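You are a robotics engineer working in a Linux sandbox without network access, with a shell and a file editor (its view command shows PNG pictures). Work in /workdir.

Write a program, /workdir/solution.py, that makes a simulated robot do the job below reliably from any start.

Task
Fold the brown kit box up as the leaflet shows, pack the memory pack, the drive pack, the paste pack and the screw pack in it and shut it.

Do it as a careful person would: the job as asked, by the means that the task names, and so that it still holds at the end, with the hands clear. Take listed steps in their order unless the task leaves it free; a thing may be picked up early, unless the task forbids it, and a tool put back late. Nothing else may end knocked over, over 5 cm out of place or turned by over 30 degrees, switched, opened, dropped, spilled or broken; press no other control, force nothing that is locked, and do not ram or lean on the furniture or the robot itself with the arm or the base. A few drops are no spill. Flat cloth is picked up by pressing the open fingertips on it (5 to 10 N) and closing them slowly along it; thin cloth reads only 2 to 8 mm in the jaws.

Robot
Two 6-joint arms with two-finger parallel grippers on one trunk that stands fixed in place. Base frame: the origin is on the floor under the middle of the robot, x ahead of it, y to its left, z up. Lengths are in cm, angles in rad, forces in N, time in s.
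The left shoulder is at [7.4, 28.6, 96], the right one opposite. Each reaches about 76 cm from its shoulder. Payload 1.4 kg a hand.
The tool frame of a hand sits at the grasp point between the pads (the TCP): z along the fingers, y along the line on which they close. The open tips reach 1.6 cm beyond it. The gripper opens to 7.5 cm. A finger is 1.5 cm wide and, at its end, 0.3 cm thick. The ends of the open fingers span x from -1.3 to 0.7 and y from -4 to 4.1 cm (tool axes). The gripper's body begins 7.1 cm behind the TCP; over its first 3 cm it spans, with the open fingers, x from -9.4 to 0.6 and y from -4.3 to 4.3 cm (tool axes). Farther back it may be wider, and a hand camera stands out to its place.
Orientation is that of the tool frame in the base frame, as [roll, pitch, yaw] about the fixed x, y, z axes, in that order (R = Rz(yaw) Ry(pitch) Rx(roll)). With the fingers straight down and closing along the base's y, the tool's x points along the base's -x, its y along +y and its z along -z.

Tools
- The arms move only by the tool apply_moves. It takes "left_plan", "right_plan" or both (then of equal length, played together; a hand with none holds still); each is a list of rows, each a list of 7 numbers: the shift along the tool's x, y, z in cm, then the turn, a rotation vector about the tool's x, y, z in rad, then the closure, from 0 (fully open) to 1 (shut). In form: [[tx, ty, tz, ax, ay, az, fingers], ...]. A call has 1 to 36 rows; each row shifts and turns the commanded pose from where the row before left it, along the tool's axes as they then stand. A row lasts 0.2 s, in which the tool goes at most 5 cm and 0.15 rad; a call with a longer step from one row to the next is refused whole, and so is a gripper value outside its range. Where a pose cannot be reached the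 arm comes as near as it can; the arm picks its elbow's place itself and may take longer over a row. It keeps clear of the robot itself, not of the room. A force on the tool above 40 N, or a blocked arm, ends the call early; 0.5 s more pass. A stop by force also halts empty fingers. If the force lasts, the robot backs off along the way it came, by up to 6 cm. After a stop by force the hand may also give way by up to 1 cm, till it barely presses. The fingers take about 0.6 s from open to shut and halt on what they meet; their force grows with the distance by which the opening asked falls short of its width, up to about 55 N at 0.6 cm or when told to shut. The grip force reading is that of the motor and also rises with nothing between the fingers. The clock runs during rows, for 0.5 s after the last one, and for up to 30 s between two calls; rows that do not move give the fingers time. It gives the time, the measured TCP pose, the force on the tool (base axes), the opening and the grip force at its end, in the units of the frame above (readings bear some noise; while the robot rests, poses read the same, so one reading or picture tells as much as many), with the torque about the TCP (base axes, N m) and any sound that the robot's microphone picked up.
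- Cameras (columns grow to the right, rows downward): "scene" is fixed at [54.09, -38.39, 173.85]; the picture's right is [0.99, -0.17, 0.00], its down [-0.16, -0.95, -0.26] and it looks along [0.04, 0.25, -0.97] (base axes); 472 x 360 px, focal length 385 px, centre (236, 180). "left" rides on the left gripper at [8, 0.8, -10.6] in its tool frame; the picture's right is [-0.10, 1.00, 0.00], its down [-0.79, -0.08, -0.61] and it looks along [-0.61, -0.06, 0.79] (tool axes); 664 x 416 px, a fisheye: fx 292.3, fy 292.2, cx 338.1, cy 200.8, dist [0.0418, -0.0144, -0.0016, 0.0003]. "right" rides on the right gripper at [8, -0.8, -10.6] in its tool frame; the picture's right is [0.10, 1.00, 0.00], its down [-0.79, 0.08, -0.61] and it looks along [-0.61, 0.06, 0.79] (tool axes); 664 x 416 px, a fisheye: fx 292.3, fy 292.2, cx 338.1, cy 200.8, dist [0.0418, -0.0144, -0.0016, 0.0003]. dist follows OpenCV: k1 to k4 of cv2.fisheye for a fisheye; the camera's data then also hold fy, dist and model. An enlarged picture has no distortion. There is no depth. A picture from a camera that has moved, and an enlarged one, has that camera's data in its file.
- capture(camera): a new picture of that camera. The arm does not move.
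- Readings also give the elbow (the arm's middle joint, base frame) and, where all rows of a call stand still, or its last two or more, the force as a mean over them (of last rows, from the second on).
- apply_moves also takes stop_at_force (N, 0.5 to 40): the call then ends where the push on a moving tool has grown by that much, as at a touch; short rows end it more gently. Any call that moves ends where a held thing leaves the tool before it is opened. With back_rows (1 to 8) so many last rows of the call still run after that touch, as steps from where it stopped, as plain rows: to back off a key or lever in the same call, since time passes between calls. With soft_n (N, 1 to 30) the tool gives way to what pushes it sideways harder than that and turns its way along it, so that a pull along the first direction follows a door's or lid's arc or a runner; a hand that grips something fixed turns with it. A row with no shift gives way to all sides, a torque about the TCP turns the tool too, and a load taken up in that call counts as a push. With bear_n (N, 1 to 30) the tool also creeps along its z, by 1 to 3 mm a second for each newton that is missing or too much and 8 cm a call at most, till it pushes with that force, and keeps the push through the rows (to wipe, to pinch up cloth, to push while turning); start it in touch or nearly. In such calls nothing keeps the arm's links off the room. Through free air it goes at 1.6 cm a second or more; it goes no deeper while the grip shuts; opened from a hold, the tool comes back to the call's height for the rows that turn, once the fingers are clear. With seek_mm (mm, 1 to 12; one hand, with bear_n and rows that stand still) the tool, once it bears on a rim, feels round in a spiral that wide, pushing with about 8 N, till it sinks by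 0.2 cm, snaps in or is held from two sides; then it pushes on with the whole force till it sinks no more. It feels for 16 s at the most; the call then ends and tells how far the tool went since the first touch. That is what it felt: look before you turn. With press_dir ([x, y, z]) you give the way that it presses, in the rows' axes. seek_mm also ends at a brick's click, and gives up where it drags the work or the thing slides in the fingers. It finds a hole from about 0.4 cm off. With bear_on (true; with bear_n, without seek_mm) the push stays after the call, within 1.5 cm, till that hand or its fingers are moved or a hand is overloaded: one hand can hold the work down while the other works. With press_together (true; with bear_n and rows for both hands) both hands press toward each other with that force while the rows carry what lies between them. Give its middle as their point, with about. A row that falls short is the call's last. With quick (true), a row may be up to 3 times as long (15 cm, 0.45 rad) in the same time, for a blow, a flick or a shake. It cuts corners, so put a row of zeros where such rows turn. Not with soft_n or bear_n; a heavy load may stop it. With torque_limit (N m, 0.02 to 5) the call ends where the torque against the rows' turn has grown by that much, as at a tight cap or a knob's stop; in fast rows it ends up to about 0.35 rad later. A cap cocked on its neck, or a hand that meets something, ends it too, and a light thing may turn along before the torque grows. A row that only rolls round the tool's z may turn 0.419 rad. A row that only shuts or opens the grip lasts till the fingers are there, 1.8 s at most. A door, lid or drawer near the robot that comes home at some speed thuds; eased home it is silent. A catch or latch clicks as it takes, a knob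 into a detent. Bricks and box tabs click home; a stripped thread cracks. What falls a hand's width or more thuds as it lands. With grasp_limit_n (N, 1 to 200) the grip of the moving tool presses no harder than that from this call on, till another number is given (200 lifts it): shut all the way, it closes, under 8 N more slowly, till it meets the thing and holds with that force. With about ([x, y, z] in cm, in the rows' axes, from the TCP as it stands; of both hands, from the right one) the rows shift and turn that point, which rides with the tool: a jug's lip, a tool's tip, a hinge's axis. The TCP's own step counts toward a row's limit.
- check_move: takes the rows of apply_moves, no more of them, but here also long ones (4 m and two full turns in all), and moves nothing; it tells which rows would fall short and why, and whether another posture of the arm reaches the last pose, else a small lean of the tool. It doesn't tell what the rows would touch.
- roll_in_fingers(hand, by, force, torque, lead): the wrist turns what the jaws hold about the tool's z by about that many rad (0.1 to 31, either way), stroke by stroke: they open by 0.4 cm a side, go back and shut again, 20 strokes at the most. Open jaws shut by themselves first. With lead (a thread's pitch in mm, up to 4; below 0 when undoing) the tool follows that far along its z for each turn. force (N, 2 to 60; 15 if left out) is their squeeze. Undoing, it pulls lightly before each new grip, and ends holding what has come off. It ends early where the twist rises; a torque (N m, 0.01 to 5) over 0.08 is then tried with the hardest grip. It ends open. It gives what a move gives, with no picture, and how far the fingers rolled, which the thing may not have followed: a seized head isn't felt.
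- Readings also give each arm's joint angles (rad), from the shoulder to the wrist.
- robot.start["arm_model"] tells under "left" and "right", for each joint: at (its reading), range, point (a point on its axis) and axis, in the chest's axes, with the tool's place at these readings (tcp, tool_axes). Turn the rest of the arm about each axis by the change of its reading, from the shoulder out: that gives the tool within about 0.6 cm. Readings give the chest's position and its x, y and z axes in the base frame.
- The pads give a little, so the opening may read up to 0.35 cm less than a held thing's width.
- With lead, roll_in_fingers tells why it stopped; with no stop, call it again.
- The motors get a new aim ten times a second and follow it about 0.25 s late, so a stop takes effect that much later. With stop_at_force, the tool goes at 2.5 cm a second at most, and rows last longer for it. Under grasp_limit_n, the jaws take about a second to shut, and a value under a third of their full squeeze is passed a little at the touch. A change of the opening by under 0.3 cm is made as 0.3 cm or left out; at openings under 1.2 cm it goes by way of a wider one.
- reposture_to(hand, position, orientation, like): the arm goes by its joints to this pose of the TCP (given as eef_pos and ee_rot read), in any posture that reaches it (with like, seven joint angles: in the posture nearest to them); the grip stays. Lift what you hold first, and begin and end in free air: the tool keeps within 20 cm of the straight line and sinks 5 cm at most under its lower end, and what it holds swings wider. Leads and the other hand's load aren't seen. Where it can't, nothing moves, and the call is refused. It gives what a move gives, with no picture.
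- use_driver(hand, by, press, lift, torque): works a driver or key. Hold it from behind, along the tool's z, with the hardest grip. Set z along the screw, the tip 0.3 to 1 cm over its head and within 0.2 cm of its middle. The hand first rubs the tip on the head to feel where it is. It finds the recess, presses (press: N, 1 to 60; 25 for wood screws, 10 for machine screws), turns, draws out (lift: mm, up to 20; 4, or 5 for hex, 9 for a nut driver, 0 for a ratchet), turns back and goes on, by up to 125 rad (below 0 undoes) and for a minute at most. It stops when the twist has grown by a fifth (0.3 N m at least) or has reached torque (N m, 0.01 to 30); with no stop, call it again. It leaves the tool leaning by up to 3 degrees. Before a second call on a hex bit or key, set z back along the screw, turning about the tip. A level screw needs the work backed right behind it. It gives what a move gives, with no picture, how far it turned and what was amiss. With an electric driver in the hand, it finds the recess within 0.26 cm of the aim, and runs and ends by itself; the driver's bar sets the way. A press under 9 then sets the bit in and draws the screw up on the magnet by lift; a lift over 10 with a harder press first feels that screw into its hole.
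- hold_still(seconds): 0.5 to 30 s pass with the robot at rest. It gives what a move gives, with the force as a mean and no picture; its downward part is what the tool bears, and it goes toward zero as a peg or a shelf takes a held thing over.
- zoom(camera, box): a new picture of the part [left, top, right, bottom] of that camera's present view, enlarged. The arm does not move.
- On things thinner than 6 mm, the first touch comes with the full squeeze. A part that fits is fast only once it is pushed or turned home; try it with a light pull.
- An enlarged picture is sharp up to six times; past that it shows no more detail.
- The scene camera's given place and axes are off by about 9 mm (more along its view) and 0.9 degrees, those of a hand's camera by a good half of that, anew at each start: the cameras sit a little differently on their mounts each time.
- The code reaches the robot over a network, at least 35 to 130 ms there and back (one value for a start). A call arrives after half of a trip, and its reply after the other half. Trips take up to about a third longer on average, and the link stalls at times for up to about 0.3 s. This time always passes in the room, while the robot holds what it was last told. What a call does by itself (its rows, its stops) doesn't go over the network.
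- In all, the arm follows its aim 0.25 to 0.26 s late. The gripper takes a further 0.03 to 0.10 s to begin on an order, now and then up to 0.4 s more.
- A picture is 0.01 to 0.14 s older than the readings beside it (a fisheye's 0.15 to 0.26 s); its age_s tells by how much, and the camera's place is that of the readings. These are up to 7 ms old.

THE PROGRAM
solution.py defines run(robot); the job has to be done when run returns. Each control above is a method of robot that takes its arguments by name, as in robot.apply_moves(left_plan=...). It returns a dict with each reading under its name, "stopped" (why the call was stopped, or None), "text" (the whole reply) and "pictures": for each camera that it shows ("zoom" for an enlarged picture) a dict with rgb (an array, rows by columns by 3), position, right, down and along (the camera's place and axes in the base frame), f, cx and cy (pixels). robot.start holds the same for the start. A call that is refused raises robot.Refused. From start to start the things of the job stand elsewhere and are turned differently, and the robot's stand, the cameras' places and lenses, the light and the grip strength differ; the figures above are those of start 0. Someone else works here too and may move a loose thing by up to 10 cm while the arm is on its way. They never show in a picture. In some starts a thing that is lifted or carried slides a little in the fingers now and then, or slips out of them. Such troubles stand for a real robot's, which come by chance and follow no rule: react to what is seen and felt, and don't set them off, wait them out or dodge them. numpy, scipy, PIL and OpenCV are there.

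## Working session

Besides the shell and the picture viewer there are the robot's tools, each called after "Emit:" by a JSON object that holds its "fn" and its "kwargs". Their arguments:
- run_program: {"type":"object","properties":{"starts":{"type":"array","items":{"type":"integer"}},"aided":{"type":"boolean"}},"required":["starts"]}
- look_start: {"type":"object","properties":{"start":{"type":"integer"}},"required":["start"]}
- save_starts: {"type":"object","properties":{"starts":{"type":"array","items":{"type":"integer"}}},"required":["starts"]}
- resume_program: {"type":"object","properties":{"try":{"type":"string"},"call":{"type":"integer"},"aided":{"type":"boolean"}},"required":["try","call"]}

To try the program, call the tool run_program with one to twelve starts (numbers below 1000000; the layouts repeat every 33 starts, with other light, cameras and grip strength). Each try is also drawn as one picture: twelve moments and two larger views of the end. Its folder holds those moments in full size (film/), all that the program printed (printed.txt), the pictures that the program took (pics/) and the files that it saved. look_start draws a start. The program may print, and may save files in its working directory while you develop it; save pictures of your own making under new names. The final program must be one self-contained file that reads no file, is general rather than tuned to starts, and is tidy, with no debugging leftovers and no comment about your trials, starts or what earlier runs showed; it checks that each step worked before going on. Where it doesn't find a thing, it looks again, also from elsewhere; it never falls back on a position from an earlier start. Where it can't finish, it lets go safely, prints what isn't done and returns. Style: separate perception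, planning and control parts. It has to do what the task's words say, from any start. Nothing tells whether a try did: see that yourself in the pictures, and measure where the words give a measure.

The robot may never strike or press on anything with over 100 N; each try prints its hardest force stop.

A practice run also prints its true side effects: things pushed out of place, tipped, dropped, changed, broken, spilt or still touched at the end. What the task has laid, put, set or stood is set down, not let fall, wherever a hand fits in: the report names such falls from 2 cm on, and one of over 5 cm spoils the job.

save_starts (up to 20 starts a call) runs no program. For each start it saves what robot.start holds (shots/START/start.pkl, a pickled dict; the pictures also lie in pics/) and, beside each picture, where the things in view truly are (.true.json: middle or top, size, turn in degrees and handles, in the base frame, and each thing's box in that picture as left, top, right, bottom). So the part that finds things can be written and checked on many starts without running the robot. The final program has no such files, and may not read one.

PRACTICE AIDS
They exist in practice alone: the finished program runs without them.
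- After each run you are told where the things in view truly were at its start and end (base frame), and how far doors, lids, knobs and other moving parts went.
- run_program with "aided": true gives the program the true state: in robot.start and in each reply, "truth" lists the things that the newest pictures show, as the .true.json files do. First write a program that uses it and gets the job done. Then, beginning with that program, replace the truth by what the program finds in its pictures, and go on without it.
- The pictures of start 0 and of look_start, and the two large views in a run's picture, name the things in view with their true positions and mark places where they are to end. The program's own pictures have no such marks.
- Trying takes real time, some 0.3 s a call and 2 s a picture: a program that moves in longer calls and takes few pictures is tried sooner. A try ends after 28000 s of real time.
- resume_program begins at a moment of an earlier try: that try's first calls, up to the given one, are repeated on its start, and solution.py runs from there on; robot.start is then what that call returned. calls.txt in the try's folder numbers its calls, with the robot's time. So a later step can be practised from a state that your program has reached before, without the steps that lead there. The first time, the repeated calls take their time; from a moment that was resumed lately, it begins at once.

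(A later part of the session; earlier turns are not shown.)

View /workdir/runs/079_start72/film.png

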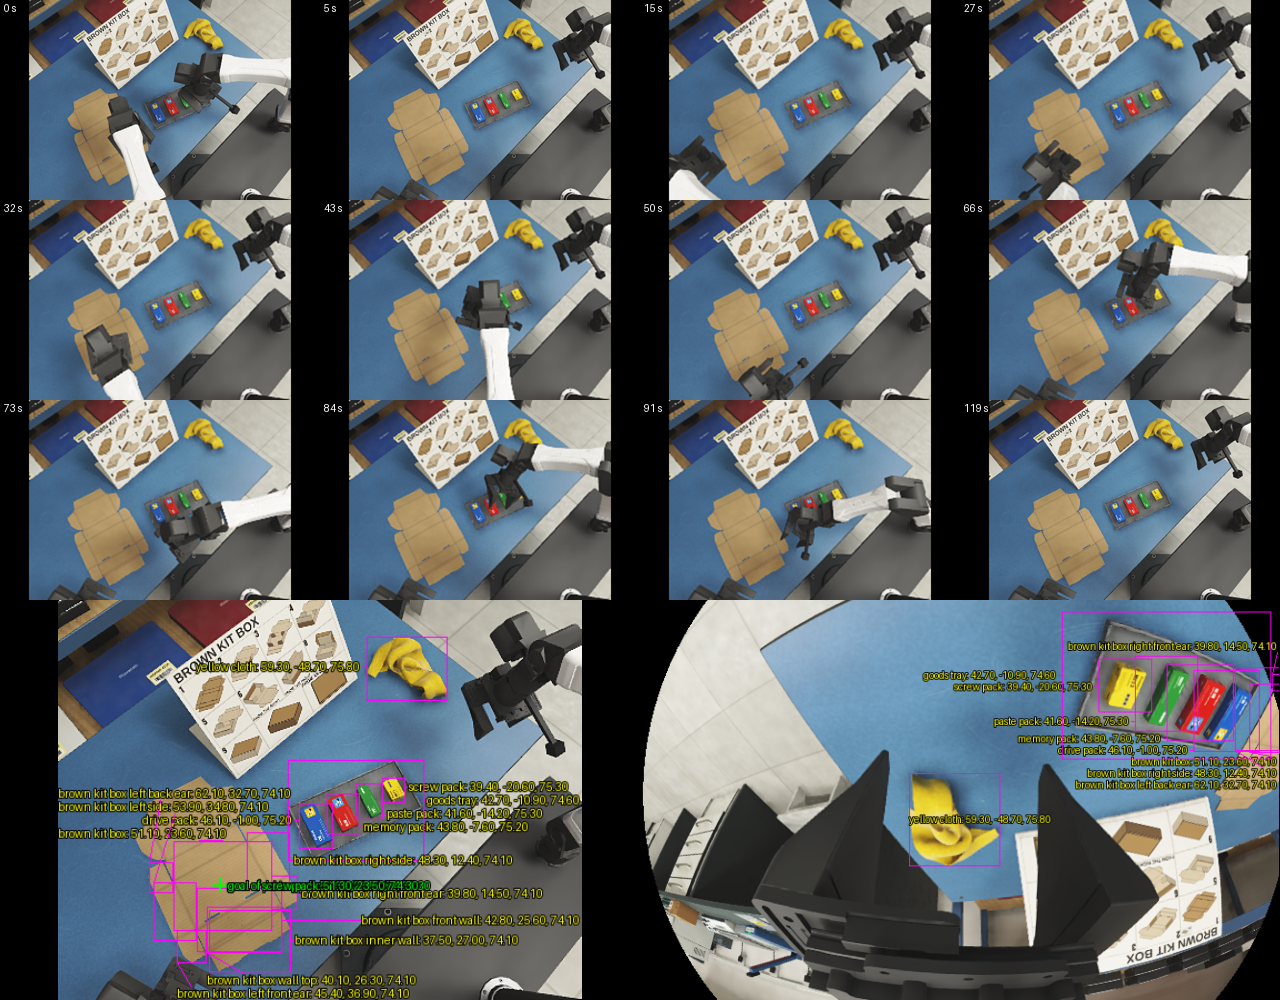

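```bash
cd /workdir && cat src/57_looking.py src/60_job.py
```

```text
# ======================================================================== control: looking

PATCH = block_points(np.array([14, 14, 1]), 3)


class Eyes:
    """Takes the pictures and keeps the room's model up to date."""

    def __init__(self, rig, room):
        self.rig, self.room = rig, room
        self.scene, self.fixes, self.looks, self.alarmed = None, [], 0, False

    def capture(self, *cameras):
        robot = self.rig.robot
        self.rig.read(robot.hold_still(seconds=0.5))
        return [View(robot.capture(camera=camera)["pictures"][camera], self.rig.arms.get(camera)) for camera in cameras]

    def close_up(self, centre, half):
        """An enlarged picture of the scene camera around a point."""
        (column, row), (height, width) = self.scene.project(centre), self.scene.warm.shape
        rows = min(half * self.scene.lens["f"] / norm(centre - self.scene.eye), height / 2)
        size = np.array([rows * width / height, rows])
        middle = np.clip([column, row], size, [width, height] - size)
        view = View(self.rig.robot.zoom(camera="scene",
                                        box=[*(middle - size).tolist(), *(middle + size).tolist()])["pictures"]["zoom"])
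        view.pose = self.scene.pose
        return view

    def view(self, points, variant=0):
        """Takes the hands to where they see these points, and their pictures from there."""
        ways = paired_viewpoints(self.rig, self.room, points, variant)
        bring(self.rig, self.room, {side: way for side, way in ways.items() if self.rig[side].load is None})
        return self.capture(*SIDES)

    def find_blank(self, first):
        """Finds the flat blank and a first measure of the arms' errors, in these views or new ones; gives them."""
        rig, room = self.rig, self.room
        for attempt in range(3):
            for side in SIDES:
                rig.park(room, side)
            views = self.capture("scene")
            if attempt or len(first) < 3:
                first = self.view(pose([32 + 8 * attempt, 10, TABLE])[None, :3, 3] + card_points(FLAT), attempt)
            box, fixes = find_flat(views + first)
            views += [view for view in first if view.arm]
            if len(fixes) > 1:
                self.fixes = [fix for fix in fixes if fix.view.arm]
                room.box = adjust(self.fixes, rig, box)
                return views
        raise Stuck("the box was not found")

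    def find_packs(self, views):
        """The poses of the packs; the hands look over other parts of the table while some do not show."""
        wide, packs = views[:3], {}
        for attempt in range(4):
            if attempt:
                wide = self.view(apply(pose([42, 20 * attempt - 45, TABLE]), PATCH), attempt)
                views += wide
            rough = [find_pack(wide, name, pose(TABLE_MIDDLE + (TRAY_FLOOR + 0.9) * UP), 55)
                     for name in ("paste", "memory")]
            rough = [T[:3, 3] for T in rough if T is not None]
            if rough:
                close = [self.close_up(np.mean(rough, 0), 19)] + views[1:]
                seen = {name: find_pack(close, name, pose(np.mean(rough, 0)), 19) for name in PACKS}
                packs = max(packs, {name: T for name, T in seen.items() if T is not None}, key=len)
            if len(packs) == len(PACKS):
                break
        if len(packs) < 2:
            raise Stuck("the packs were not found")
        return packs

    def chart(self, views):
        """Finds the packs and their tray, and maps what else stands on the table."""
        room, self.scene = self.room, views[0]
        fix = resect(self.scene, room.box, (0.9, 0.016))
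        if fix:
            self.scene.pose = room.box @ fix.camera
        room.packs = self.find_packs(views)
        room.tray = tray_under(room.packs)
        room.table, room.taken, room.fixed = map_table(views, room.box, room.tray)
        room.take_stock()

    def measure(self, first):
        """Measures the arms' errors on the flat blank, and maps the table."""
        rig, room = self.rig, self.room
        views = self.find_blank(first)
        self.chart(views)
        for side in SIDES:
            rig.park(room, OTHER[side])
            for way in varied_viewpoints(rig[side], room, 8):
                if rig.travel(room, side, way):
                    view, = self.capture(side)
                    fix = resect(view, room.box, UNCALIBRATED)
                    if fix:
                        views.append(view)
                        self.fixes.append(fix)
                        room.box = adjust(self.fixes, rig, room.box)
                        rig.recalibrated()
        self.chart(views)
        trace_survey(views)
        for side in SIDES:
            rig.park(room, side)

    def survey(self):
        """Measures everything, and once more if the blank has been moved meanwhile."""
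        pictures = self.rig.robot.start.get("pictures", {})
        self.measure([View(picture, self.rig.arms.get(name)) for name, picture in pictures.items()])
        while not self.box_in_place([self.close_up(self.room.box[:3, 3], 30)]):
            self.measure([])

    def follow_box(self, *guesses):
        """Looks at the box, from elsewhere too if need be, and takes over its pose and folds."""
        room, views = self.room, []
        room.box, room.angles = guesses[0]
        room.maybe = [guess.angles for guess in guesses[1:]]
        for variant in range(4):
            views += self.view(apply(room.box, card_points(room.angles)), self.looks % 5 * bool(variant) + variant)
            score, found = track(views, guesses)
            trace_look(views, guesses, found, score)
            if score > 0.24:
                break
        else:
            raise Stuck("the box was lost from sight")
        self.looks += 1
        (room.box, room.angles), room.maybe = found, []

    def box_in_place(self, views):
        """Whether the pictures show the box where it was last seen. The answer is no only once in a row."""
        known = Sighting(self.room.box, self.room.angles)
        found = fit(views, known, (20, 12, 6, 4), 1, 2, CALIBRATED)[0]
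        score, count = panel_scores(views, found).sum(1)
        trace_check(views, known, found, score, count)
        self.alarmed = not self.alarmed and (remoteness(found.box, known.box) > 1.2 or score < 0.1 * count - 3)
        return not self.alarmed

    def tray_in_place(self, views):
        seen = find_tray(views, self.room.tray)
        self.alarmed = not self.alarmed and seen is not None and remoteness(seen, self.room.tray) > 1.5
        return not self.alarmed

    def follow_tray(self, guess):
        """Looks for the tray near this pose and for the packs that are not in the box."""
        room, views = self.room, []
        room.packs.update({name: guess @ inv(room.tray) @ room.packs[name] for name in room.on_tray()})
        room.tray = guess
        room.take_stock()
        for variant in range(3):
            views += self.view(apply(guess, TRAY_RIM), variant) + [self.close_up(guess[:3, 3], 26)]
            tray = find_tray(views, guess)
            if tray is not None:
                break
        else:
            raise Stuck("the tray was lost from sight")
        riding, room.tray = room.on_tray(), tray
        for name in list(room.packs):
            self.follow_pack(name, tray @ inv(guess) @ room.packs[name] if name in riding else room.packs[name], views)
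        room.take_stock()
        trace_packs(views)

    def follow_pack(self, name, guess, views=()):
        """Finds a pack near this pose or anywhere else, and notes whether it is in the box."""
        room, views = self.room, list(views)
        seen = find_pack(views, name, guess, 2.5)
        for variant in range(4):
            if seen is None:
                around = guess if variant < 2 else pose([42, -5 + 15 * (variant - 2), TABLE + 1])
                views += self.view(apply(around, PATCH), variant)
                views.append(self.close_up(around[:3, 3], 25))
                seen = find_pack(views, name, guess, 14 + 12 * variant)
        if seen is None:
            raise Stuck(f"the {name} pack was lost from sight")
        room.packs.pop(name, None)
        room.packed.pop(name, None)
        if (np.abs(spot(inv(room.box), seen[:3, 3])[:2]) < [8.5, 5.5]).all():
            room.packed[name] = inv(room.box) @ seen
            room.packed[name][2, 3] = berth(name)[2, 3]
        else:
            room.packs[name] = seen
            seen[2, 3] = TABLE + PACKS[name][2] / 2 + TRAY_FLOOR * (name in room.on_tray())


# ======================================================================== the job

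EASY_CARRY = 4.0


class Job:
    def __init__(self, robot):
        self.rig, self.room = Rig(robot), Room()
        self.eyes = Eyes(self.rig, self.room)
        self.tries, self.tried, self.tray_home = Counter(), defaultdict(list), None

    @property
    def sighting(self):
        return Sighting(self.room.box, self.room.angles)

    def box_in_place(self, side):
        return self.eyes.box_in_place(self.eyes.capture(side))

    def count(self, title, most=8):
        self.tries[title] += 1
        if self.tries[title] > most:
            raise Stuck("could not " + title)

    def move_box(self, target):
        """Takes the box toward the target. Tells whether there was a way."""
        before, found = self.sighting, move_plan(self.rig, self.room, target)
        if found:
            trace_move(target, *found)
            moved = act(self.rig, self.room, found[1], self.box_in_place)
            self.eyes.follow_box(*[before._replace(box=found[0])] * moved, before)
        return bool(found)

    def find_place(self, rater, usual, good):
        """Moves the box to a pose at which a step costs less, if it costs too much here.

        The rater makes a function that gives the cost at any pose of the box as it is folded now.
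        """
        room, visited, target = self.room, [], None
        cost = rater()(room.box)
        for count in range(9 * (cost > good)):
            if target is None:
                least, target = find_station(room, rater(), usual, good, visited)
                visited.append(target)
            if target is None or cost < least + 0.4 + 0.15 * count:
                return
            if not self.move_box(target) or remoteness(room.box, target) < 1.5:
                target = None
            cost = rater()(room.box)
            if target is None and (np.isfinite(cost) or len(visited) > 3):
                return

    def attempt(self, tasks):
        """Does the task that suits the box's pose best, in another way than before, and looks at the outcome."""
        rig, room = self.rig, self.room

        def step(task):
            return task.step(room).shunning(self.tried[task.title])

        task = min(tasks, key=lambda task: step(task).cost_at(rig, room.box)) if tasks[1:] else tasks[0]
        self.count(task.title)
        self.find_place(lambda: partial(step(task).cost_at, rig), task.station,
                        task.good + 0.3 * len(self.tried[task.title]))
        plan, before = step(task).plan(rig, room.box), self.sighting
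        trace_task(task, plan)
        if not plan:
            self.slide_tray(lambda: places_aside(room, task.station))
        done = bool(plan) and carry_out(rig, room, plan, task.dwell, self.box_in_place)
        if plan:
            self.tried[task.title].append(inv(room.box) @ next(iter(plan.parts.values()))[0].pose)
        self.eyes.follow_box(*[before._replace(angles={**before.angles, **folds})
                               for folds in [task.result, *task.mishaps] * done], before)

    def work_off(self, planner):
        for tasks in iter(lambda: planner(self.room.angles, self.tries), []):
            self.attempt(tasks)

    def fold(self):
        rig, room = self.rig, self.room
        while room.angles["front"] < 75:
            rig.heard = ""
            self.attempt(wall_tasks(room.angles, self.tries))
            for _ in range(2):
                if room.angles["front"] >= 75:
                    room.angles.update(TUCKED)
                    if rig.heard.count("click") < 2:
                        self.attempt([SEAT_TASK])
        self.work_off(cover_tasks)

    def slide_tray(self, targets):
        """Slides the tray to the first of these poses that a hand can take it to. Tells whether there was one."""
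        rig, room, eyes = self.rig, self.room, self.eyes
        room.take_stock(skip=["tray", *room.on_tray()])
        target, hands = next(((T, hands) for T in targets() for hands in [tray_plan(rig, room, T)] if hands),
                             (None, None))
        room.take_stock()
        if hands:
            trace_tray(target, hands)
            if self.tray_home is None:
                self.tray_home = room.tray
            moved = act(rig, room, hands, lambda side: eyes.tray_in_place(eyes.capture(side)))
            eyes.follow_tray(target if moved else room.tray)
        return bool(hands)

    def plan_carry(self, name):
        """Plans a pack's way into the box; the tray or else the box is brought nearer if it has none."""
        rig, room = self.rig, self.room

        def plan(box):
            room.take_stock(skip=[name])
            carry = Packing(rig, room, name, self.tried[name]).plan(box)
            room.take_stock()
            return carry

        if plan(room.box).cost > EASY_CARRY and name in room.on_tray() and self.tries["slide the tray"] < 4:
            self.tries["slide the tray"] += 1
            self.slide_tray(lambda: places_at_hand(rig, room))
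        if name in room.packs:
            self.find_place(lambda: lambda box: plan(box).cost, room.box, EASY_CARRY)
        return plan(room.box)

    def stow(self, name):
        """One try at laying a pack in its berth; ends with a look at where the pack is."""
        rig, room, eyes = self.rig, self.room, self.eyes
        _, side, grip, _ = carry = self.plan_carry(name)
        trace_carry(name, carry)
        if side is None:
            return eyes.follow_tray(room.tray)
        rig.park(room, OTHER[side])
        known = room.pack_pose(name)
        if not bring(rig, room, {side: hovering(room, name, grip)}):
            return self.tried[name].append(grip.pose)
        source = find_pack(eyes.capture(side), name, known, 2)
        trace_pack("near", name, source, known)
        if source is None and not self.tries["pack the " + name] % 2:
            source = known
        if source is None or gap(source, known)[1] > 0.25:
            eyes.follow_pack(name, known)
            return eyes.follow_tray(room.tray)
        room.take_stock(skip=[name])
        self.tried[name].append(grip.pose)
        guess = self.deliver(name, source, carry) if pick_up(rig, side, name, source, grip) else source
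        if rig[side].goal.width == 0:
            let_go(rig, side, grip.width + 1, 2)
        eyes.follow_pack(name, guess, eyes.capture(side))
        trace_pack("laid", name, room.pack_pose(name), guess)
        room.take_stock()

    def deliver(self, name, source, carry):
        """Takes a held pack to its berth, or back if there is no way. Gives the pose at which to look for it."""
        rig, room, eyes = self.rig, self.room, self.eyes
        _, side, grip, target = carry
        for _ in range(2):
            goal = room.box @ target
            arrived = rig.travel(room, side, shifted(placed(goal, grip._replace(width=0.0)), CARRY_HEIGHT * UP))
            views = eyes.capture(side)
            if not (arrived and holds(rig[side], name)) or eyes.box_in_place(views):
                break
            eyes.follow_box(self.sighting)
        if holds(rig[side], name):
            meant = rig[side].pose @ inv(grip.pose)
            seen = find_pack(views, name, meant, 3)
            trace_pack("held", name, seen, meant)
            slid = 0 if seen is None else (inv(meant) @ seen)[0, 3]
            if not arrived:
                goal = source
                rig.travel(room, side, shifted(placed(goal, grip._replace(width=0.0)), PICK_HEIGHT * UP))
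            set_down(rig, side, goal @ pose([np.clip(slid, -0.4, 0.4) - slid, 0, 0]), grip)
        return goal

    def next_pack(self):
        """The last pack if it lies badly in the box and has had few tries, or else the next one that waits."""
        room = self.room
        astray = [name for name, T in list(room.packed.items())[-1:]
                  if self.tries["pack the " + name] < 3 and not lies_well(name, T)]
        return next(iter(astray + [name for name in LAYOUT if name in room.packs]), None)

    def pack(self):
        self.eyes.follow_tray(self.room.tray)
        for name in PACKS.keys() - self.room.packs.keys() - self.room.packed.keys():
            self.eyes.follow_pack(name, self.room.tray)
        for name in iter(self.next_pack, None):
            self.count("pack the " + name)
            self.stow(name)
        with suppress(Stuck):
            self.return_tray()

    def return_tray(self):
        room, home = self.room, self.tray_home

        def hindrance(box):
            card = apply(inv(course(room.tray, home, 2)) @ box, card_points(room.angles)[::3])
            return 0 if block_distance(np.abs(card[..., :2]) - TRAY[:2] / 2).min() > 0.8 else np.inf

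        while home is not None and (np.array(gap(room.tray, home)) > [2, rad(10)]).any():
            self.count("put the tray back")
            self.find_place(lambda: hindrance, LID_STATION, 0)
            self.slide_tray(lambda: [blend(room.tray, home, share) for share in (1, 0.9, 0.7, 0.5)])

    def shut(self):
        self.work_off(shut_tasks)

    def stand_back(self):
        """Sets down what a hand still holds, and takes the hands out of the way."""
        rig, room = self.rig, self.room
        for side in SIDES:
            arm = rig[side]
            if arm.load is not None:
                height = apply(arm.pose, arm.load)[:, 2].min() - TABLE - TRAY_FLOOR
                rig.move(side, shifted(arm.goal, -height * UP), step=PACE["touch"])
            if arm.goal.width == 0 and arm.width > 0.15:
                let_go(rig, side, arm.width + 1, CARRY_HEIGHT)
        for side in 2 * SIDES:
            rig.park(room, side)

    def do(self):
        """Goes through the job's stages as far as it can, and says which are left undone."""
        stages = {"find the things": self.eyes.survey, "fold the box": self.fold, "pack it": self.pack,
                  "shut it": self.shut, "put the tray back": self.return_tray}
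        for number, stage in enumerate(stages.values()):
            try:
                stage()
            except Exception as trouble:
                trace_trouble()
                print(f"Stopped: {trouble}. Not done: {', '.join(list(stages)[number:])}.")
                for tidy in (self.stand_back, self.return_tray):
                    with suppress(Exception):
                        tidy()
                break
        else:
            print("The box is folded, packed and shut.")
        with suppress(Exception):
            self.stand_back()
```

```bash
cd /workdir; sed -n 1,140p src/30_perception.py; sed -n 1,30p src/10_geometry.py
```

```text
# ======================================================================== perception: pictures

def opened(mask, size):
    return cv2.morphologyEx(mask.astype(np.uint8), cv2.MORPH_OPEN, np.ones((size, size), np.uint8))


class View:
    """A picture, the kinds of surface in it, and where its camera stood."""

    def __init__(self, picture, arm=None):
        self.lens, self.arm = picture, arm
        axes = np.column_stack([picture[name] for name in ("right", "down", "along")])
        self.pose = pose(picture["position"], turn(turn_vec(axes)))
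        if arm:
            self.q, self.mount = arm.rest, inv(forward(arm.side, arm.q)) @ self.pose
            self.pose = self.placed(arm.errors)
        logs = np.log(cv2.GaussianBlur(picture["rgb"].astype(np.float32), (0, 0), 0.7) + 6)
        self.warm, self.tint, bright = (logs @ np.float32(mix) for mix in ([1, 0, -1], [-1, 2, -1], [1 / 3] * 3))
        plain = (np.abs(self.tint - 0.15) < 0.3) & (bright > 3)
        blue = self.warm[plain & (self.warm < -0.25)]
        self.table_warm = np.median(blue) if len(blue) > 500 else -0.58
        warm = self.warm - np.clip(0.6 * (self.table_warm + 0.58), -0.1, 0.1)
        self.table, self.card = plain & (warm < -0.2), plain & (warm > 0.29)
        self.known = 1 - cv2.dilate(opened(~(self.table | self.card), 6), np.ones((5, 5), np.uint8))
        self.brown = np.clip(warm / 0.4, -1, 1)
        dx, dy = (cv2.Sobel(bright, -1, *order) / 8 for order in ((1, 0), (0, 1)))
        self.contrast = cv2.GaussianBlur(np.dstack([dx * dx, 2 * dx * dy, dy * dy]), (0, 0), 1.3)

    def placed(self, errors):
        """The hand camera's pose, given its arm's errors."""
        return self.arm.pose_at(self.q, errors) @ self.mount @ pose(errors[9:12], turn(errors[12:15]))

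    @property
    def eye(self):
        return self.pose[:3, 3]

    def project(self, points):
        d, lens = (points - self.eye) @ self.pose[:3, :3], self.lens
        across = np.maximum(norm(d[..., :2]), 1e-9)
        angle = np.arctan2(across, d[..., 2])
        spread = angle * np.polyval([*lens["dist"][::-1], 1],
                                    angle ** 2) if "dist" in lens else np.tan(np.minimum(angle, 1.5))
        return d[..., :2] * (spread / across)[..., None] * [lens["f"], lens.get("fy", lens["f"])] + [lens["cx"] - 0.5,
                                                                                                     lens["cy"] - 0.5]

    @staticmethod
    def read(layer, pixels):
        """A layer's values at a table of pixels; zero outside the picture."""
        if not pixels.size:
            return np.zeros(pixels.shape[:-1] + layer.shape[2:])
        return cv2.remap(layer.astype(np.float32, copy=False), pixels.astype(np.float32), None, cv2.INTER_LINEAR)

    def at(self, layer, points):
        return self.read(layer, self.project(points))


# ======================================================================== perception: the box

def blank_raster():
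    """Which panel, counted from one, covers each square millimetre of the flat blank."""
    raster = np.zeros((600, 600), np.uint8)
    for number, name in enumerate(NAMES, 1):
        cv2.fillPoly(raster, [np.int32((PANELS[name].outline[:, ::-1] + 30) * 160 - 8)], number, shift=4)
    return raster


def panel_at(flat):
    cell = np.clip((flat[..., :2] + 30) * 10, 0, 599).astype(int)
    return RASTER[cell[..., 0], cell[..., 1]].astype(int) - 1


def blank_edges():
    """Points along the panels' outlines, with the way out, the panel's number, and whether the card is cut there."""
    rows = []
    for number, name in enumerate(NAMES):
        outline = PANELS[name].outline
        for a, b in zip(outline, np.roll(outline, -1, 0)):
            out = unit(b - a)[::-1] * [1, -1]
            out *= -1 if inside(outline, (a + b) / 2 + 0.02 * out) else 1
            count = int(norm(b - a) / 0.7)
            rows += [[*(a + (b - a) * (k + 0.5) / count), 0, *out, 0, number] for k in range(count)]
    rows = np.array(rows)
    points, outs, numbers = rows[:, :3], rows[:, 3:6], rows[:, 6].astype(int)
    parents = np.array([NAMES.index(PANELS[name].parent or name) for name in NAMES])
    beyond = panel_at(points + 0.25 * outs)
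    return points, outs, numbers, (beyond < 0) | ((parents[beyond] != numbers) & (parents[numbers] != beyond))


RASTER = blank_raster()
EDGE_POINTS, EDGE_OUTS, EDGE_PANELS, EDGE_CUT = blank_edges()
Edges = namedtuple("Edges", "panel flat point pixel normal rim")
Edges.__doc__ = "Points of the card's edges that a view should show; rim tells which have the table behind them."
Sighting = namedtuple("Sighting", "box angles")


def panel_poses(sighting):
    return sighting.box @ np.array(list(frames(sighting.angles).values()))


def card_depth(poses, eye, points):
    """How far beyond each point the sight line through it first meets card."""
    back = inv(poses)
    start, ends = spot(back, eye)[:, None], apply(back, points)
    share = start[..., 2] / np.where(ends[..., 2] == start[..., 2], 1e-9, start[..., 2] - ends[..., 2])
    met = (share > 0) & (panel_at(start + share[..., None] * (ends - start)) == np.arange(len(poses))[:, None])
    return np.where(met, share - 1, np.inf).min(0) * norm(points - eye)


def visible_edges(view, poses):
    T = poses[EDGE_PANELS]
    middle, out, face = spot(T, EDGE_POINTS), rotate(T, EDGE_OUTS), T[:, :3, 2]
    sight = unit(view.eye - middle)
    along, cut_seen = np.cross(face, out), (out * sight).sum(1)
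    aside = unit(np.cross(along, sight))
    aside *= np.sign((aside * out).sum(1))[:, None]
    behind = card_depth(poses, view.eye, middle + 0.4 * aside)
    rim = np.isinf(behind)
    keep = (card_depth(poses, view.eye, middle - 0.1 * aside) > -0.5) & (rim | EDGE_CUT & (behind > 0.7))
    keep &= norm(np.cross(along, sight)) > 0.4
    flat = EDGE_POINTS + np.outer(CARD / 2 * np.sign((face * aside).sum(1)) * (rim | (cut_seen < 0.1)), UP)
    point = spot(T[keep], flat[keep])
    pixel = view.project(point)
    normal = unit(view.project(point + 0.1 * along[keep]) - pixel)[:, ::-1] * [1, -1]
    normal *= np.sign((normal * (view.project(point + 0.1 * aside[keep]) - pixel)).sum(1))[:, None]
    return Edges(EDGE_PANELS[keep], flat[keep], point, pixel, normal, rim[keep])


def edge_response(view, edges, reach):
    """How much the picture looks like each edge at each pixel across it, and where it can tell."""
    pixels = edges.pixel[:, None] + np.arange(-reach - 3, reach + 4)[:, None] * edges.normal[:, None]
    brown, (x, y) = view.read(view.brown, pixels), edges.normal.T
    contrast = np.sqrt(np.abs(view.read(view.contrast, pixels[:, 3:-3]) @ np.c_[x * x, x * y,
                                                                                y * y][..., None]))[..., 0]
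    step = (brown[:, 1:-5] + brown[:, 2:-4] - brown[:, 4:-2] - brown[:, 5:-1]) / 3.4
    line = 1.3 * contrast / (contrast + 0.04) - 0.15 + np.minimum(brown[:, 6:], 0)
    known = view.read(view.known, pixels[:, 3:-3]) > 0.9
    return np.where(edges.rim[:, None], step, line) + np.minimum(brown[:, :-6], 0), known

"""Folds the brown kit box, packs the four packs in it and shuts it.

Parts: geometry, models (arm, hand, box), perception, planning, control, the job.
Lengths are in cm, forces in N; the card's fold angles are in degrees, other angles in rad unless said.
"""
import copy
import itertools
import re
from collections import Counter, defaultdict, namedtuple
from contextlib import suppress
from functools import partial

import cv2
import numpy as np
from scipy import ndimage
from scipy.optimize import least_squares
from scipy.spatial import cKDTree
from scipy.spatial.transform import Rotation

# ======================================================================== geometry

rad = np.radians
UP = np.array([0, 0, 1.0])


def norm(v):
    return np.linalg.norm(v, axis=-1)


def unit(v):
```

```bash
cd /workdir; ls /sys/fs/cgroup/memory | head -40; cat /sys/fs/cgroup/memory/memory.max_usage_in_bytes; find /sys/fs/cgroup/memory -name memory.oom_control | while read f; do echo $f $(cat $f) $(cat $(dirname $f)/memory.max_usage_in_bytes); done | head; cat x/spy.py | head -120; cat x/t1.py; cat m.sh
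```

```text
cgroup.clone_children
cgroup.event_control
cgroup.procs
cgroup.sane_behavior
memory.failcnt
memory.force_empty
memory.kmem.failcnt
memory.kmem.limit_in_bytes
memory.kmem.max_usage_in_bytes
memory.kmem.slabinfo
memory.kmem.tcp.failcnt
memory.kmem.tcp.limit_in_bytes
memory.kmem.tcp.max_usage_in_bytes
memory.kmem.tcp.usage_in_bytes
memory.kmem.usage_in_bytes
memory.limit_in_bytes
memory.max_usage_in_bytes
memory.memsw.failcnt
memory.memsw.limit_in_bytes
memory.memsw.max_usage_in_bytes
memory.memsw.usage_in_bytes
memory.move_charge_at_immigrate
memory.numa_stat
memory.oom_control
memory.pressure_level
memory.soft_limit_in_bytes
memory.stat
memory.swappiness
memory.usage_in_bytes
memory.use_hierarchy
notify_on_release
process_api
release_agent
tasks
4002430976
/sys/fs/cgroup/memory/memory.oom_control oom_kill_disable 0 under_oom 0 oom_kill 0 4002430976
/sys/fs/cgroup/memory/process_api/memory.oom_control oom_kill_disable 0 under_oom 0 oom_kill 0 4002430976
/sys/fs/cgroup/memory/process_api/3485dc98c965ccf5c3c42f434b42fad2/memory.oom_control oom_kill_disable 0 under_oom 0 oom_kill 0 3075518464
/sys/fs/cgroup/memory/process_api/98be14bc15bbce1b72dcec911046e4f8/memory.oom_control oom_kill_disable 0 under_oom 0 oom_kill 0 33452032

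import pickle,time
np.set_printoptions(precision=2,suppress=True,linewidth=170)
TRUE_NAME={'front':'front wall','top':'wall top','inner':'inner wall','back':'back wall','lid':'lid','flap':'lid flap','sideL':'left side','sideR':'right side','earL':'left front ear','earR':'right front ear','heelL':'left back ear','heelR':'right back ear','wingL':'left lid wing','wingR':'right lid wing'}
class Spy:
    def __init__(s,robot):
        s.r=robot; s.start=robot.start; s.Refused=robot.Refused; s.truth={}; s.t=0; s.n=0; s.focus=(); s.take(robot.start)
    def take(s,r):
        s.t=r.get('t',s.t); s.last=r
        for t in r.get('truth',[]) or []: s.truth[t['name'].replace('brown kit box ','')]=t
    def __getattr__(s,name):
        def call(**kw):
            try: r=getattr(s.r,name)(**kw)
            except s.Refused as e: log('  . REFUSED',name,str(e)[:100]); raise
            old=s.truth.get('brown kit box'); s.take(r); s.n+=1; new=s.truth.get('brown kit box')
            if old and (norm(np.subtract(old['centre'],new['centre'])[:2])>1 or abs(old['yaw']-new['yaw'])>4): log('  JUMP',s.n,name,[k for k in kw][:2],old['centre'],old['yaw'],'->',new['centre'],new['yaw'])
            if name in('apply_moves','reposture_to','hold_still'):
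                odd=[l for l in r['text'].split('\n') if l and not l.startswith(('t:','left_','right_','chest','left joints','right joints','stops so far'))]
                if odd: log('  !!',s.t,s.n,str(odd)[2:150].replace('the commanded pose is now the measured one','').replace('out of reach, approached as far as the arm can','OOR'))
                if 'other arm' in r['text']:
                    with open('armarm.txt','a') as f: print(repr((s.n,r['left_joint angles'],r['right_joint angles'],r['left_grip_width'],r['right_grip_width'],odd)),file=f)
            return r
        return call
    def box(s):
        b=s.truth['brown kit box']; return pose([*b['centre'][:2],74],rz(np.radians(b['yaw'])))
    def angles(s):
        a={n:s.truth[TRUE_NAME[n]]['now'] if TRUE_NAME[n] in s.truth else 0. for n in HINGES}
        seen=[t['name'][14:] for t in s.last.get('truth',[]) or []]
        if 'lid' in seen and 'back wall' not in seen and not s.truth['brown kit box']['tilt']:
            p=spot(inv(s.box()),s.truth['lid']['pivot']); a['back']=np.degrees(np.arctan2(p[2]-.14,p[1]-6.16))
        return a
    def say(s,*names):
        b=s.truth['brown kit box']
        return f"[{b['centre'][0]},{b['centre'][1]},{b['yaw']:.0f}"+(f" TILT{b['tilt']}" if b['tilt'] else '')+'] '+' '.join(f"{k}={v:.0f}" for k,v in s.angles().items() if abs(v)>1.5 and (not names or k in names))
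def scene_at(spy,p,half):
    if not hasattr(scene_at,'c'): scene_at.c=spy.start.get('pictures',{}).get('scene') or spy.capture(camera='scene')['pictures']['scene']
    c=scene_at.c; d=np.asarray(p)-c['position'];z=d@c['along'];u=c['cx']+c['f']*(d@c['right'])/z;v=c['cy']+c['f']*(d@c['down'])/z;h=half*c['f']/z
    return spy.zoom(camera='scene',box=[float(x) for x in(max(0,u-h*1.3),max(0,v-h),min(472,u+h*1.3),min(360,v+h))])
CAL={0: {'left': [0.007, -0.0118, 0.0042, 0.0602, -0.0042, -0.015, 1.7726, 0.3076, -0.4436, -0.207, 0.0277, -0.025, -0.0017, 0.0004, 0.0021], 'right': [-0.0158, -0.0143, 0.007, 0.005, -0.0115, 0.0174, -0.0397, 0.2711, -0.1185, -0.4584, 0.2258, -0.3472, 0.0007, 0.0008, 0.0041]}, 9: {'left': [0.0002, -0.0171, 0.0109, -0.0198, 0.0222, -0.0137, 0.0078, -0.3492, 0.0386, 0.1447, 0.4, 0.1203, -0.0097, -0.0019, -0.0013], 'right': [0.0079, -0.0133, 0.0028, 0.0323, 0.0258, 0.0589, 1.1338, -0.2319, -0.2032, -0.1028, -0.0909, -0.7378, 0.0009, -0.009, -0.0026]}, 20: {'left': [0.0115, -0.0235, 0.0162, 0.057, 0.0467, 0.0521, 1.9381, -0.6013, -0.4282, -0.087, 0.1868, -0.0783, -0.0006, 0.003, 0.0005], 'right': [0.0055, -0.0124, -0.0031, 0.0374, 0.0492, 0.0161, 0.4564, 0.3793, -0.314, -0.8678, 0.1001, 0.8943, -0.0002, -0.0016, 0.0035]}}
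SPY=[None]
def log(*a):
    with open('log.txt','a') as f: print(*a,file=f)
QUIET=["down","home",'hold','near','away','under','rests','touch','load','through','~','over','in','prise','grip','open','roll','drag']
fs=lambda v:','.join('%.1f'%x for x in v)
def xya(T): return np.r_[T[:2,3],np.degrees(heading(T))]
def trace(name,arm):
    s=SPY[0]; B=s.job.room.box[:3,:3].T
    log(('  . ' if name in QUIET else '  ')+f'{name} m {fs(B@arm.miss)} f {fs(B@arm.felt())}',s.say(*getattr(s,'focus',())) if s.truth else '')
def pack_views(views): return [({**v.lens,'rgb':cv2.imencode('.png',v.lens['rgb'])[1]},v.arm and v.arm.side,v.pose,v.arm and pivot(v)) for v in views]
def true_sighting():
    s=SPY[0]; return Sighting(s.gauge@s.box(),s.angles())
def trace_look(views,guesses,found,score):
    s=SPY[0]; t=None
    if s.truth:
        t=true_sighting(); d=xya(inv(t.box)@found.box)
        log(f' look{s.n} {score:.2f} d {fs(d)}',s.say(),'| ERR',' '.join(f'{k}{found.angles[k]-t.angles[k]:+.0f}' for k in HINGES if abs(found.angles[k]-t.angles[k])>3))
    else: log(f' look{s.n} {score:.2f} [{fs(xya(found.box))}]',' '.join(f'{k}={v:.0f}' for k,v in found.angles.items() if abs(v)>2))
    pickle.dump((pack_views(views),[tuple(g) for g in guesses],tuple(found),t and tuple(t)),open(f'look_{s.n:04}.pkl','wb'))
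def trace_check(views,known,found,score,count):
    s=SPY[0]; log(f'  . check{s.n} {score:.0f}/{count:.0f} d {fs(xya(inv(known.box)@found.box))}')
    pickle.dump((pack_views(views),[tuple(known)],tuple(found),s.truth and tuple(true_sighting())),open(f'check_{s.n:04}.pkl','wb'))
def trace_move(target,goal,hands):
    room=SPY[0].job.room
    log('move',fs(xya(target)),'via',fs(xya(goal)),'pinch' if 'grip' in list(hands.values())[0] else 'press',{k[0]:spot(inv(room.box)@v['drag'][0].pose,v['drag'][0].at)[:2].round().tolist() for k,v in hands.items()})
def trace_task(task,p):
    s=SPY[0]; room=s.job.room; s.focus=tuple(task.result)
    if not p: return log('TASK',task.title,'NO PLAN')
    h=p.hold and p.hold[-1]
    log('TASK',task.title,p.side,f'cost {p.cost:.1f} z',fs(room.box[:3,:3].T@list(p.parts.values())[0][0].pose[:3,2])+('o' if list(p.parts.values())[0][0].width>1 else 's'),h and 'hold '+fs([*spot(inv(room.box)@h.pose,h.at)[:2],h.force[2]]),f't={s.t:.0f} real={time.time()-s.t0:.0f}')
def true_pack(name):
    s=SPY[0]; t=s.truth.get(name+' pack'); return t and s.gauge@pose(t['centre'],rz(rad(t['yaw'])))
def pdiff(A,B):
    if A is None or B is None: return '-'
    D=inv(B)@A; return fs([*D[:3,3],np.degrees(wrap(2*heading(D))/2)])
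def trace_packs(views):
    s=SPY[0]; r=s.job.room; t=s.truth.get('goods tray')
    log(f' tray{s.n}',fs(xya(r.tray)),t and (t['centre'],t['yaw']),' | '.join(k[0]+' '+pdiff(T,true_pack(k)) for k,T in r.packs.items()))
    pickle.dump((pack_views(views),r.tray,r.packs),open(f'tray_{s.n:04}.pkl','wb'))
def trace_pack(tag,name,T,guess=None):
    s=SPY[0]; t=true_pack(name); log(f'  {tag}{s.n}',name,'seen-true',pdiff(T,t),'true-guess',pdiff(t,guess),'seen-guess',pdiff(T,guess),'tilt',t is not None and s.truth[name+' pack']['tilt'])
def trace_tray(target,hands):
    r=SPY[0].job.room; log('TRAY',fs(xya(r.tray)),'->',fs(xya(target)),{k[0]:(spot(inv(r.tray)@v['drag'][0].pose,v['drag'][0].at)[:2].round().tolist(),fs(v['drag'][0].pose[:3,2])) for k,v in hands.items()})
def trace_carry(name,c):
    s=SPY[0]; log('CARRY',name,c.side,f'{c.cost:.1f}',c.side and (fs(spot(c.grip.pose,c.grip.at)),fs(c.grip.pose[:3,2])),f't={s.t:.0f} real={time.time()-s.t0:.0f}')
def save_state(tag=None):
    s=SPY[0]; j=s.job; tag=tag or s.n
    scene=j.eyes.scene and (j.eyes.scene.lens,j.eyes.scene.pose)
    pickle.dump((s.n,{k:dict(a.__dict__,goal=tuple(a.goal)) for k,a in j.rig.arms.items()},s.truth,s.gauge,j.room.__dict__,scene,j.tries,(j.rig.heard,j.tray_home,dict(j.tried))),open(f'state_{tag}.pkl','wb')); log('# state',tag,'call',s.n)
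def begin(robot,run=None,tag=None,assist=True):
    spy=Spy(robot); SPY[0]=spy; spy.t0=time.time(); spy.gauge=np.eye(4); job=spy.job=Job(spy)
    if run:
        spy.n,A,truth,spy.gauge,room,scene,job.tries,h=pickle.load(open(f'/workdir/runs/{run}/state_{tag}.pkl','rb'))
        job.rig.heard,job.tray_home=h[:2]; job.tried.update(h[2] if h[2:] else {})
        for k,d in A.items(): job.rig[k].__dict__.update(d,goal=Way(*d['goal']))
        spy.truth=truth; spy.take(spy.start); job.room.__dict__.update(room); job.eyes.scene=View(scene[0]); job.eyes.scene.pose=scene[1]
    survey,follow,attempt=job.eyes.survey,job.eyes.follow_box,job.attempt
    global trace_survey
    def trace_survey(views):
        if spy.truth: spy.gauge=job.room.box@inv(spy.box())
        log('survey',len(views),'views; gauge',fs(xya(spy.gauge)),'box',fs(xya(job.room.box)),list(job.room.packs),f'real={time.time()-spy.t0:.0f}')
        pickle.dump(dict(room=job.room.__dict__,errors={k:job.rig[k].errors for k in SIDES},truth=spy.truth,views=pack_views(views)),open('survey.pkl','wb'))
    def follow2(*g):
        try: follow(*g)
        except Stuck:
            if not(assist and spy.truth): raise
            log('  ASSIST lost'); job.room.maybe=[]
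        if assist and spy.truth:
            t=true_sighting(); r=job.room
            if remoteness(t.box,r.box)>1.5: log('  ASSIST pose'); r.box=t.box
            bad={k:v for k,v in t.angles.items() if abs(v-r.angles[k])>8 and k in loose_folds(r.angles)}
            if bad: log('  ASSIST',list(bad)); r.angles={**r.angles,**bad}
    def attempt2(tasks):
        save_state(); attempt(tasks)
    stow=job.stow
    def stow2(name):
        save_state(); stow(name)
    job.stow=stow2
    job.eyes.follow_box,job.attempt=follow2,attempt2
    return spy,job
def guarded(f):
def run(robot):
    spy,job=begin(robot,assist=False)
    def f():
        job.do(); log('END',f't={spy.t:.0f} real={time.time()-spy.t0:.0f}')
    guarded(f)
#!/bin/bash
# build solution.py (and tmp/sol.py for offline import) from src/* plus extra dev files
cd /workdir; cat src/*.py "$@" > solution.py; cp solution.py tmp/sol.py; python3 -c "import sys;sys.path.insert(0,'tmp');import sol"
```

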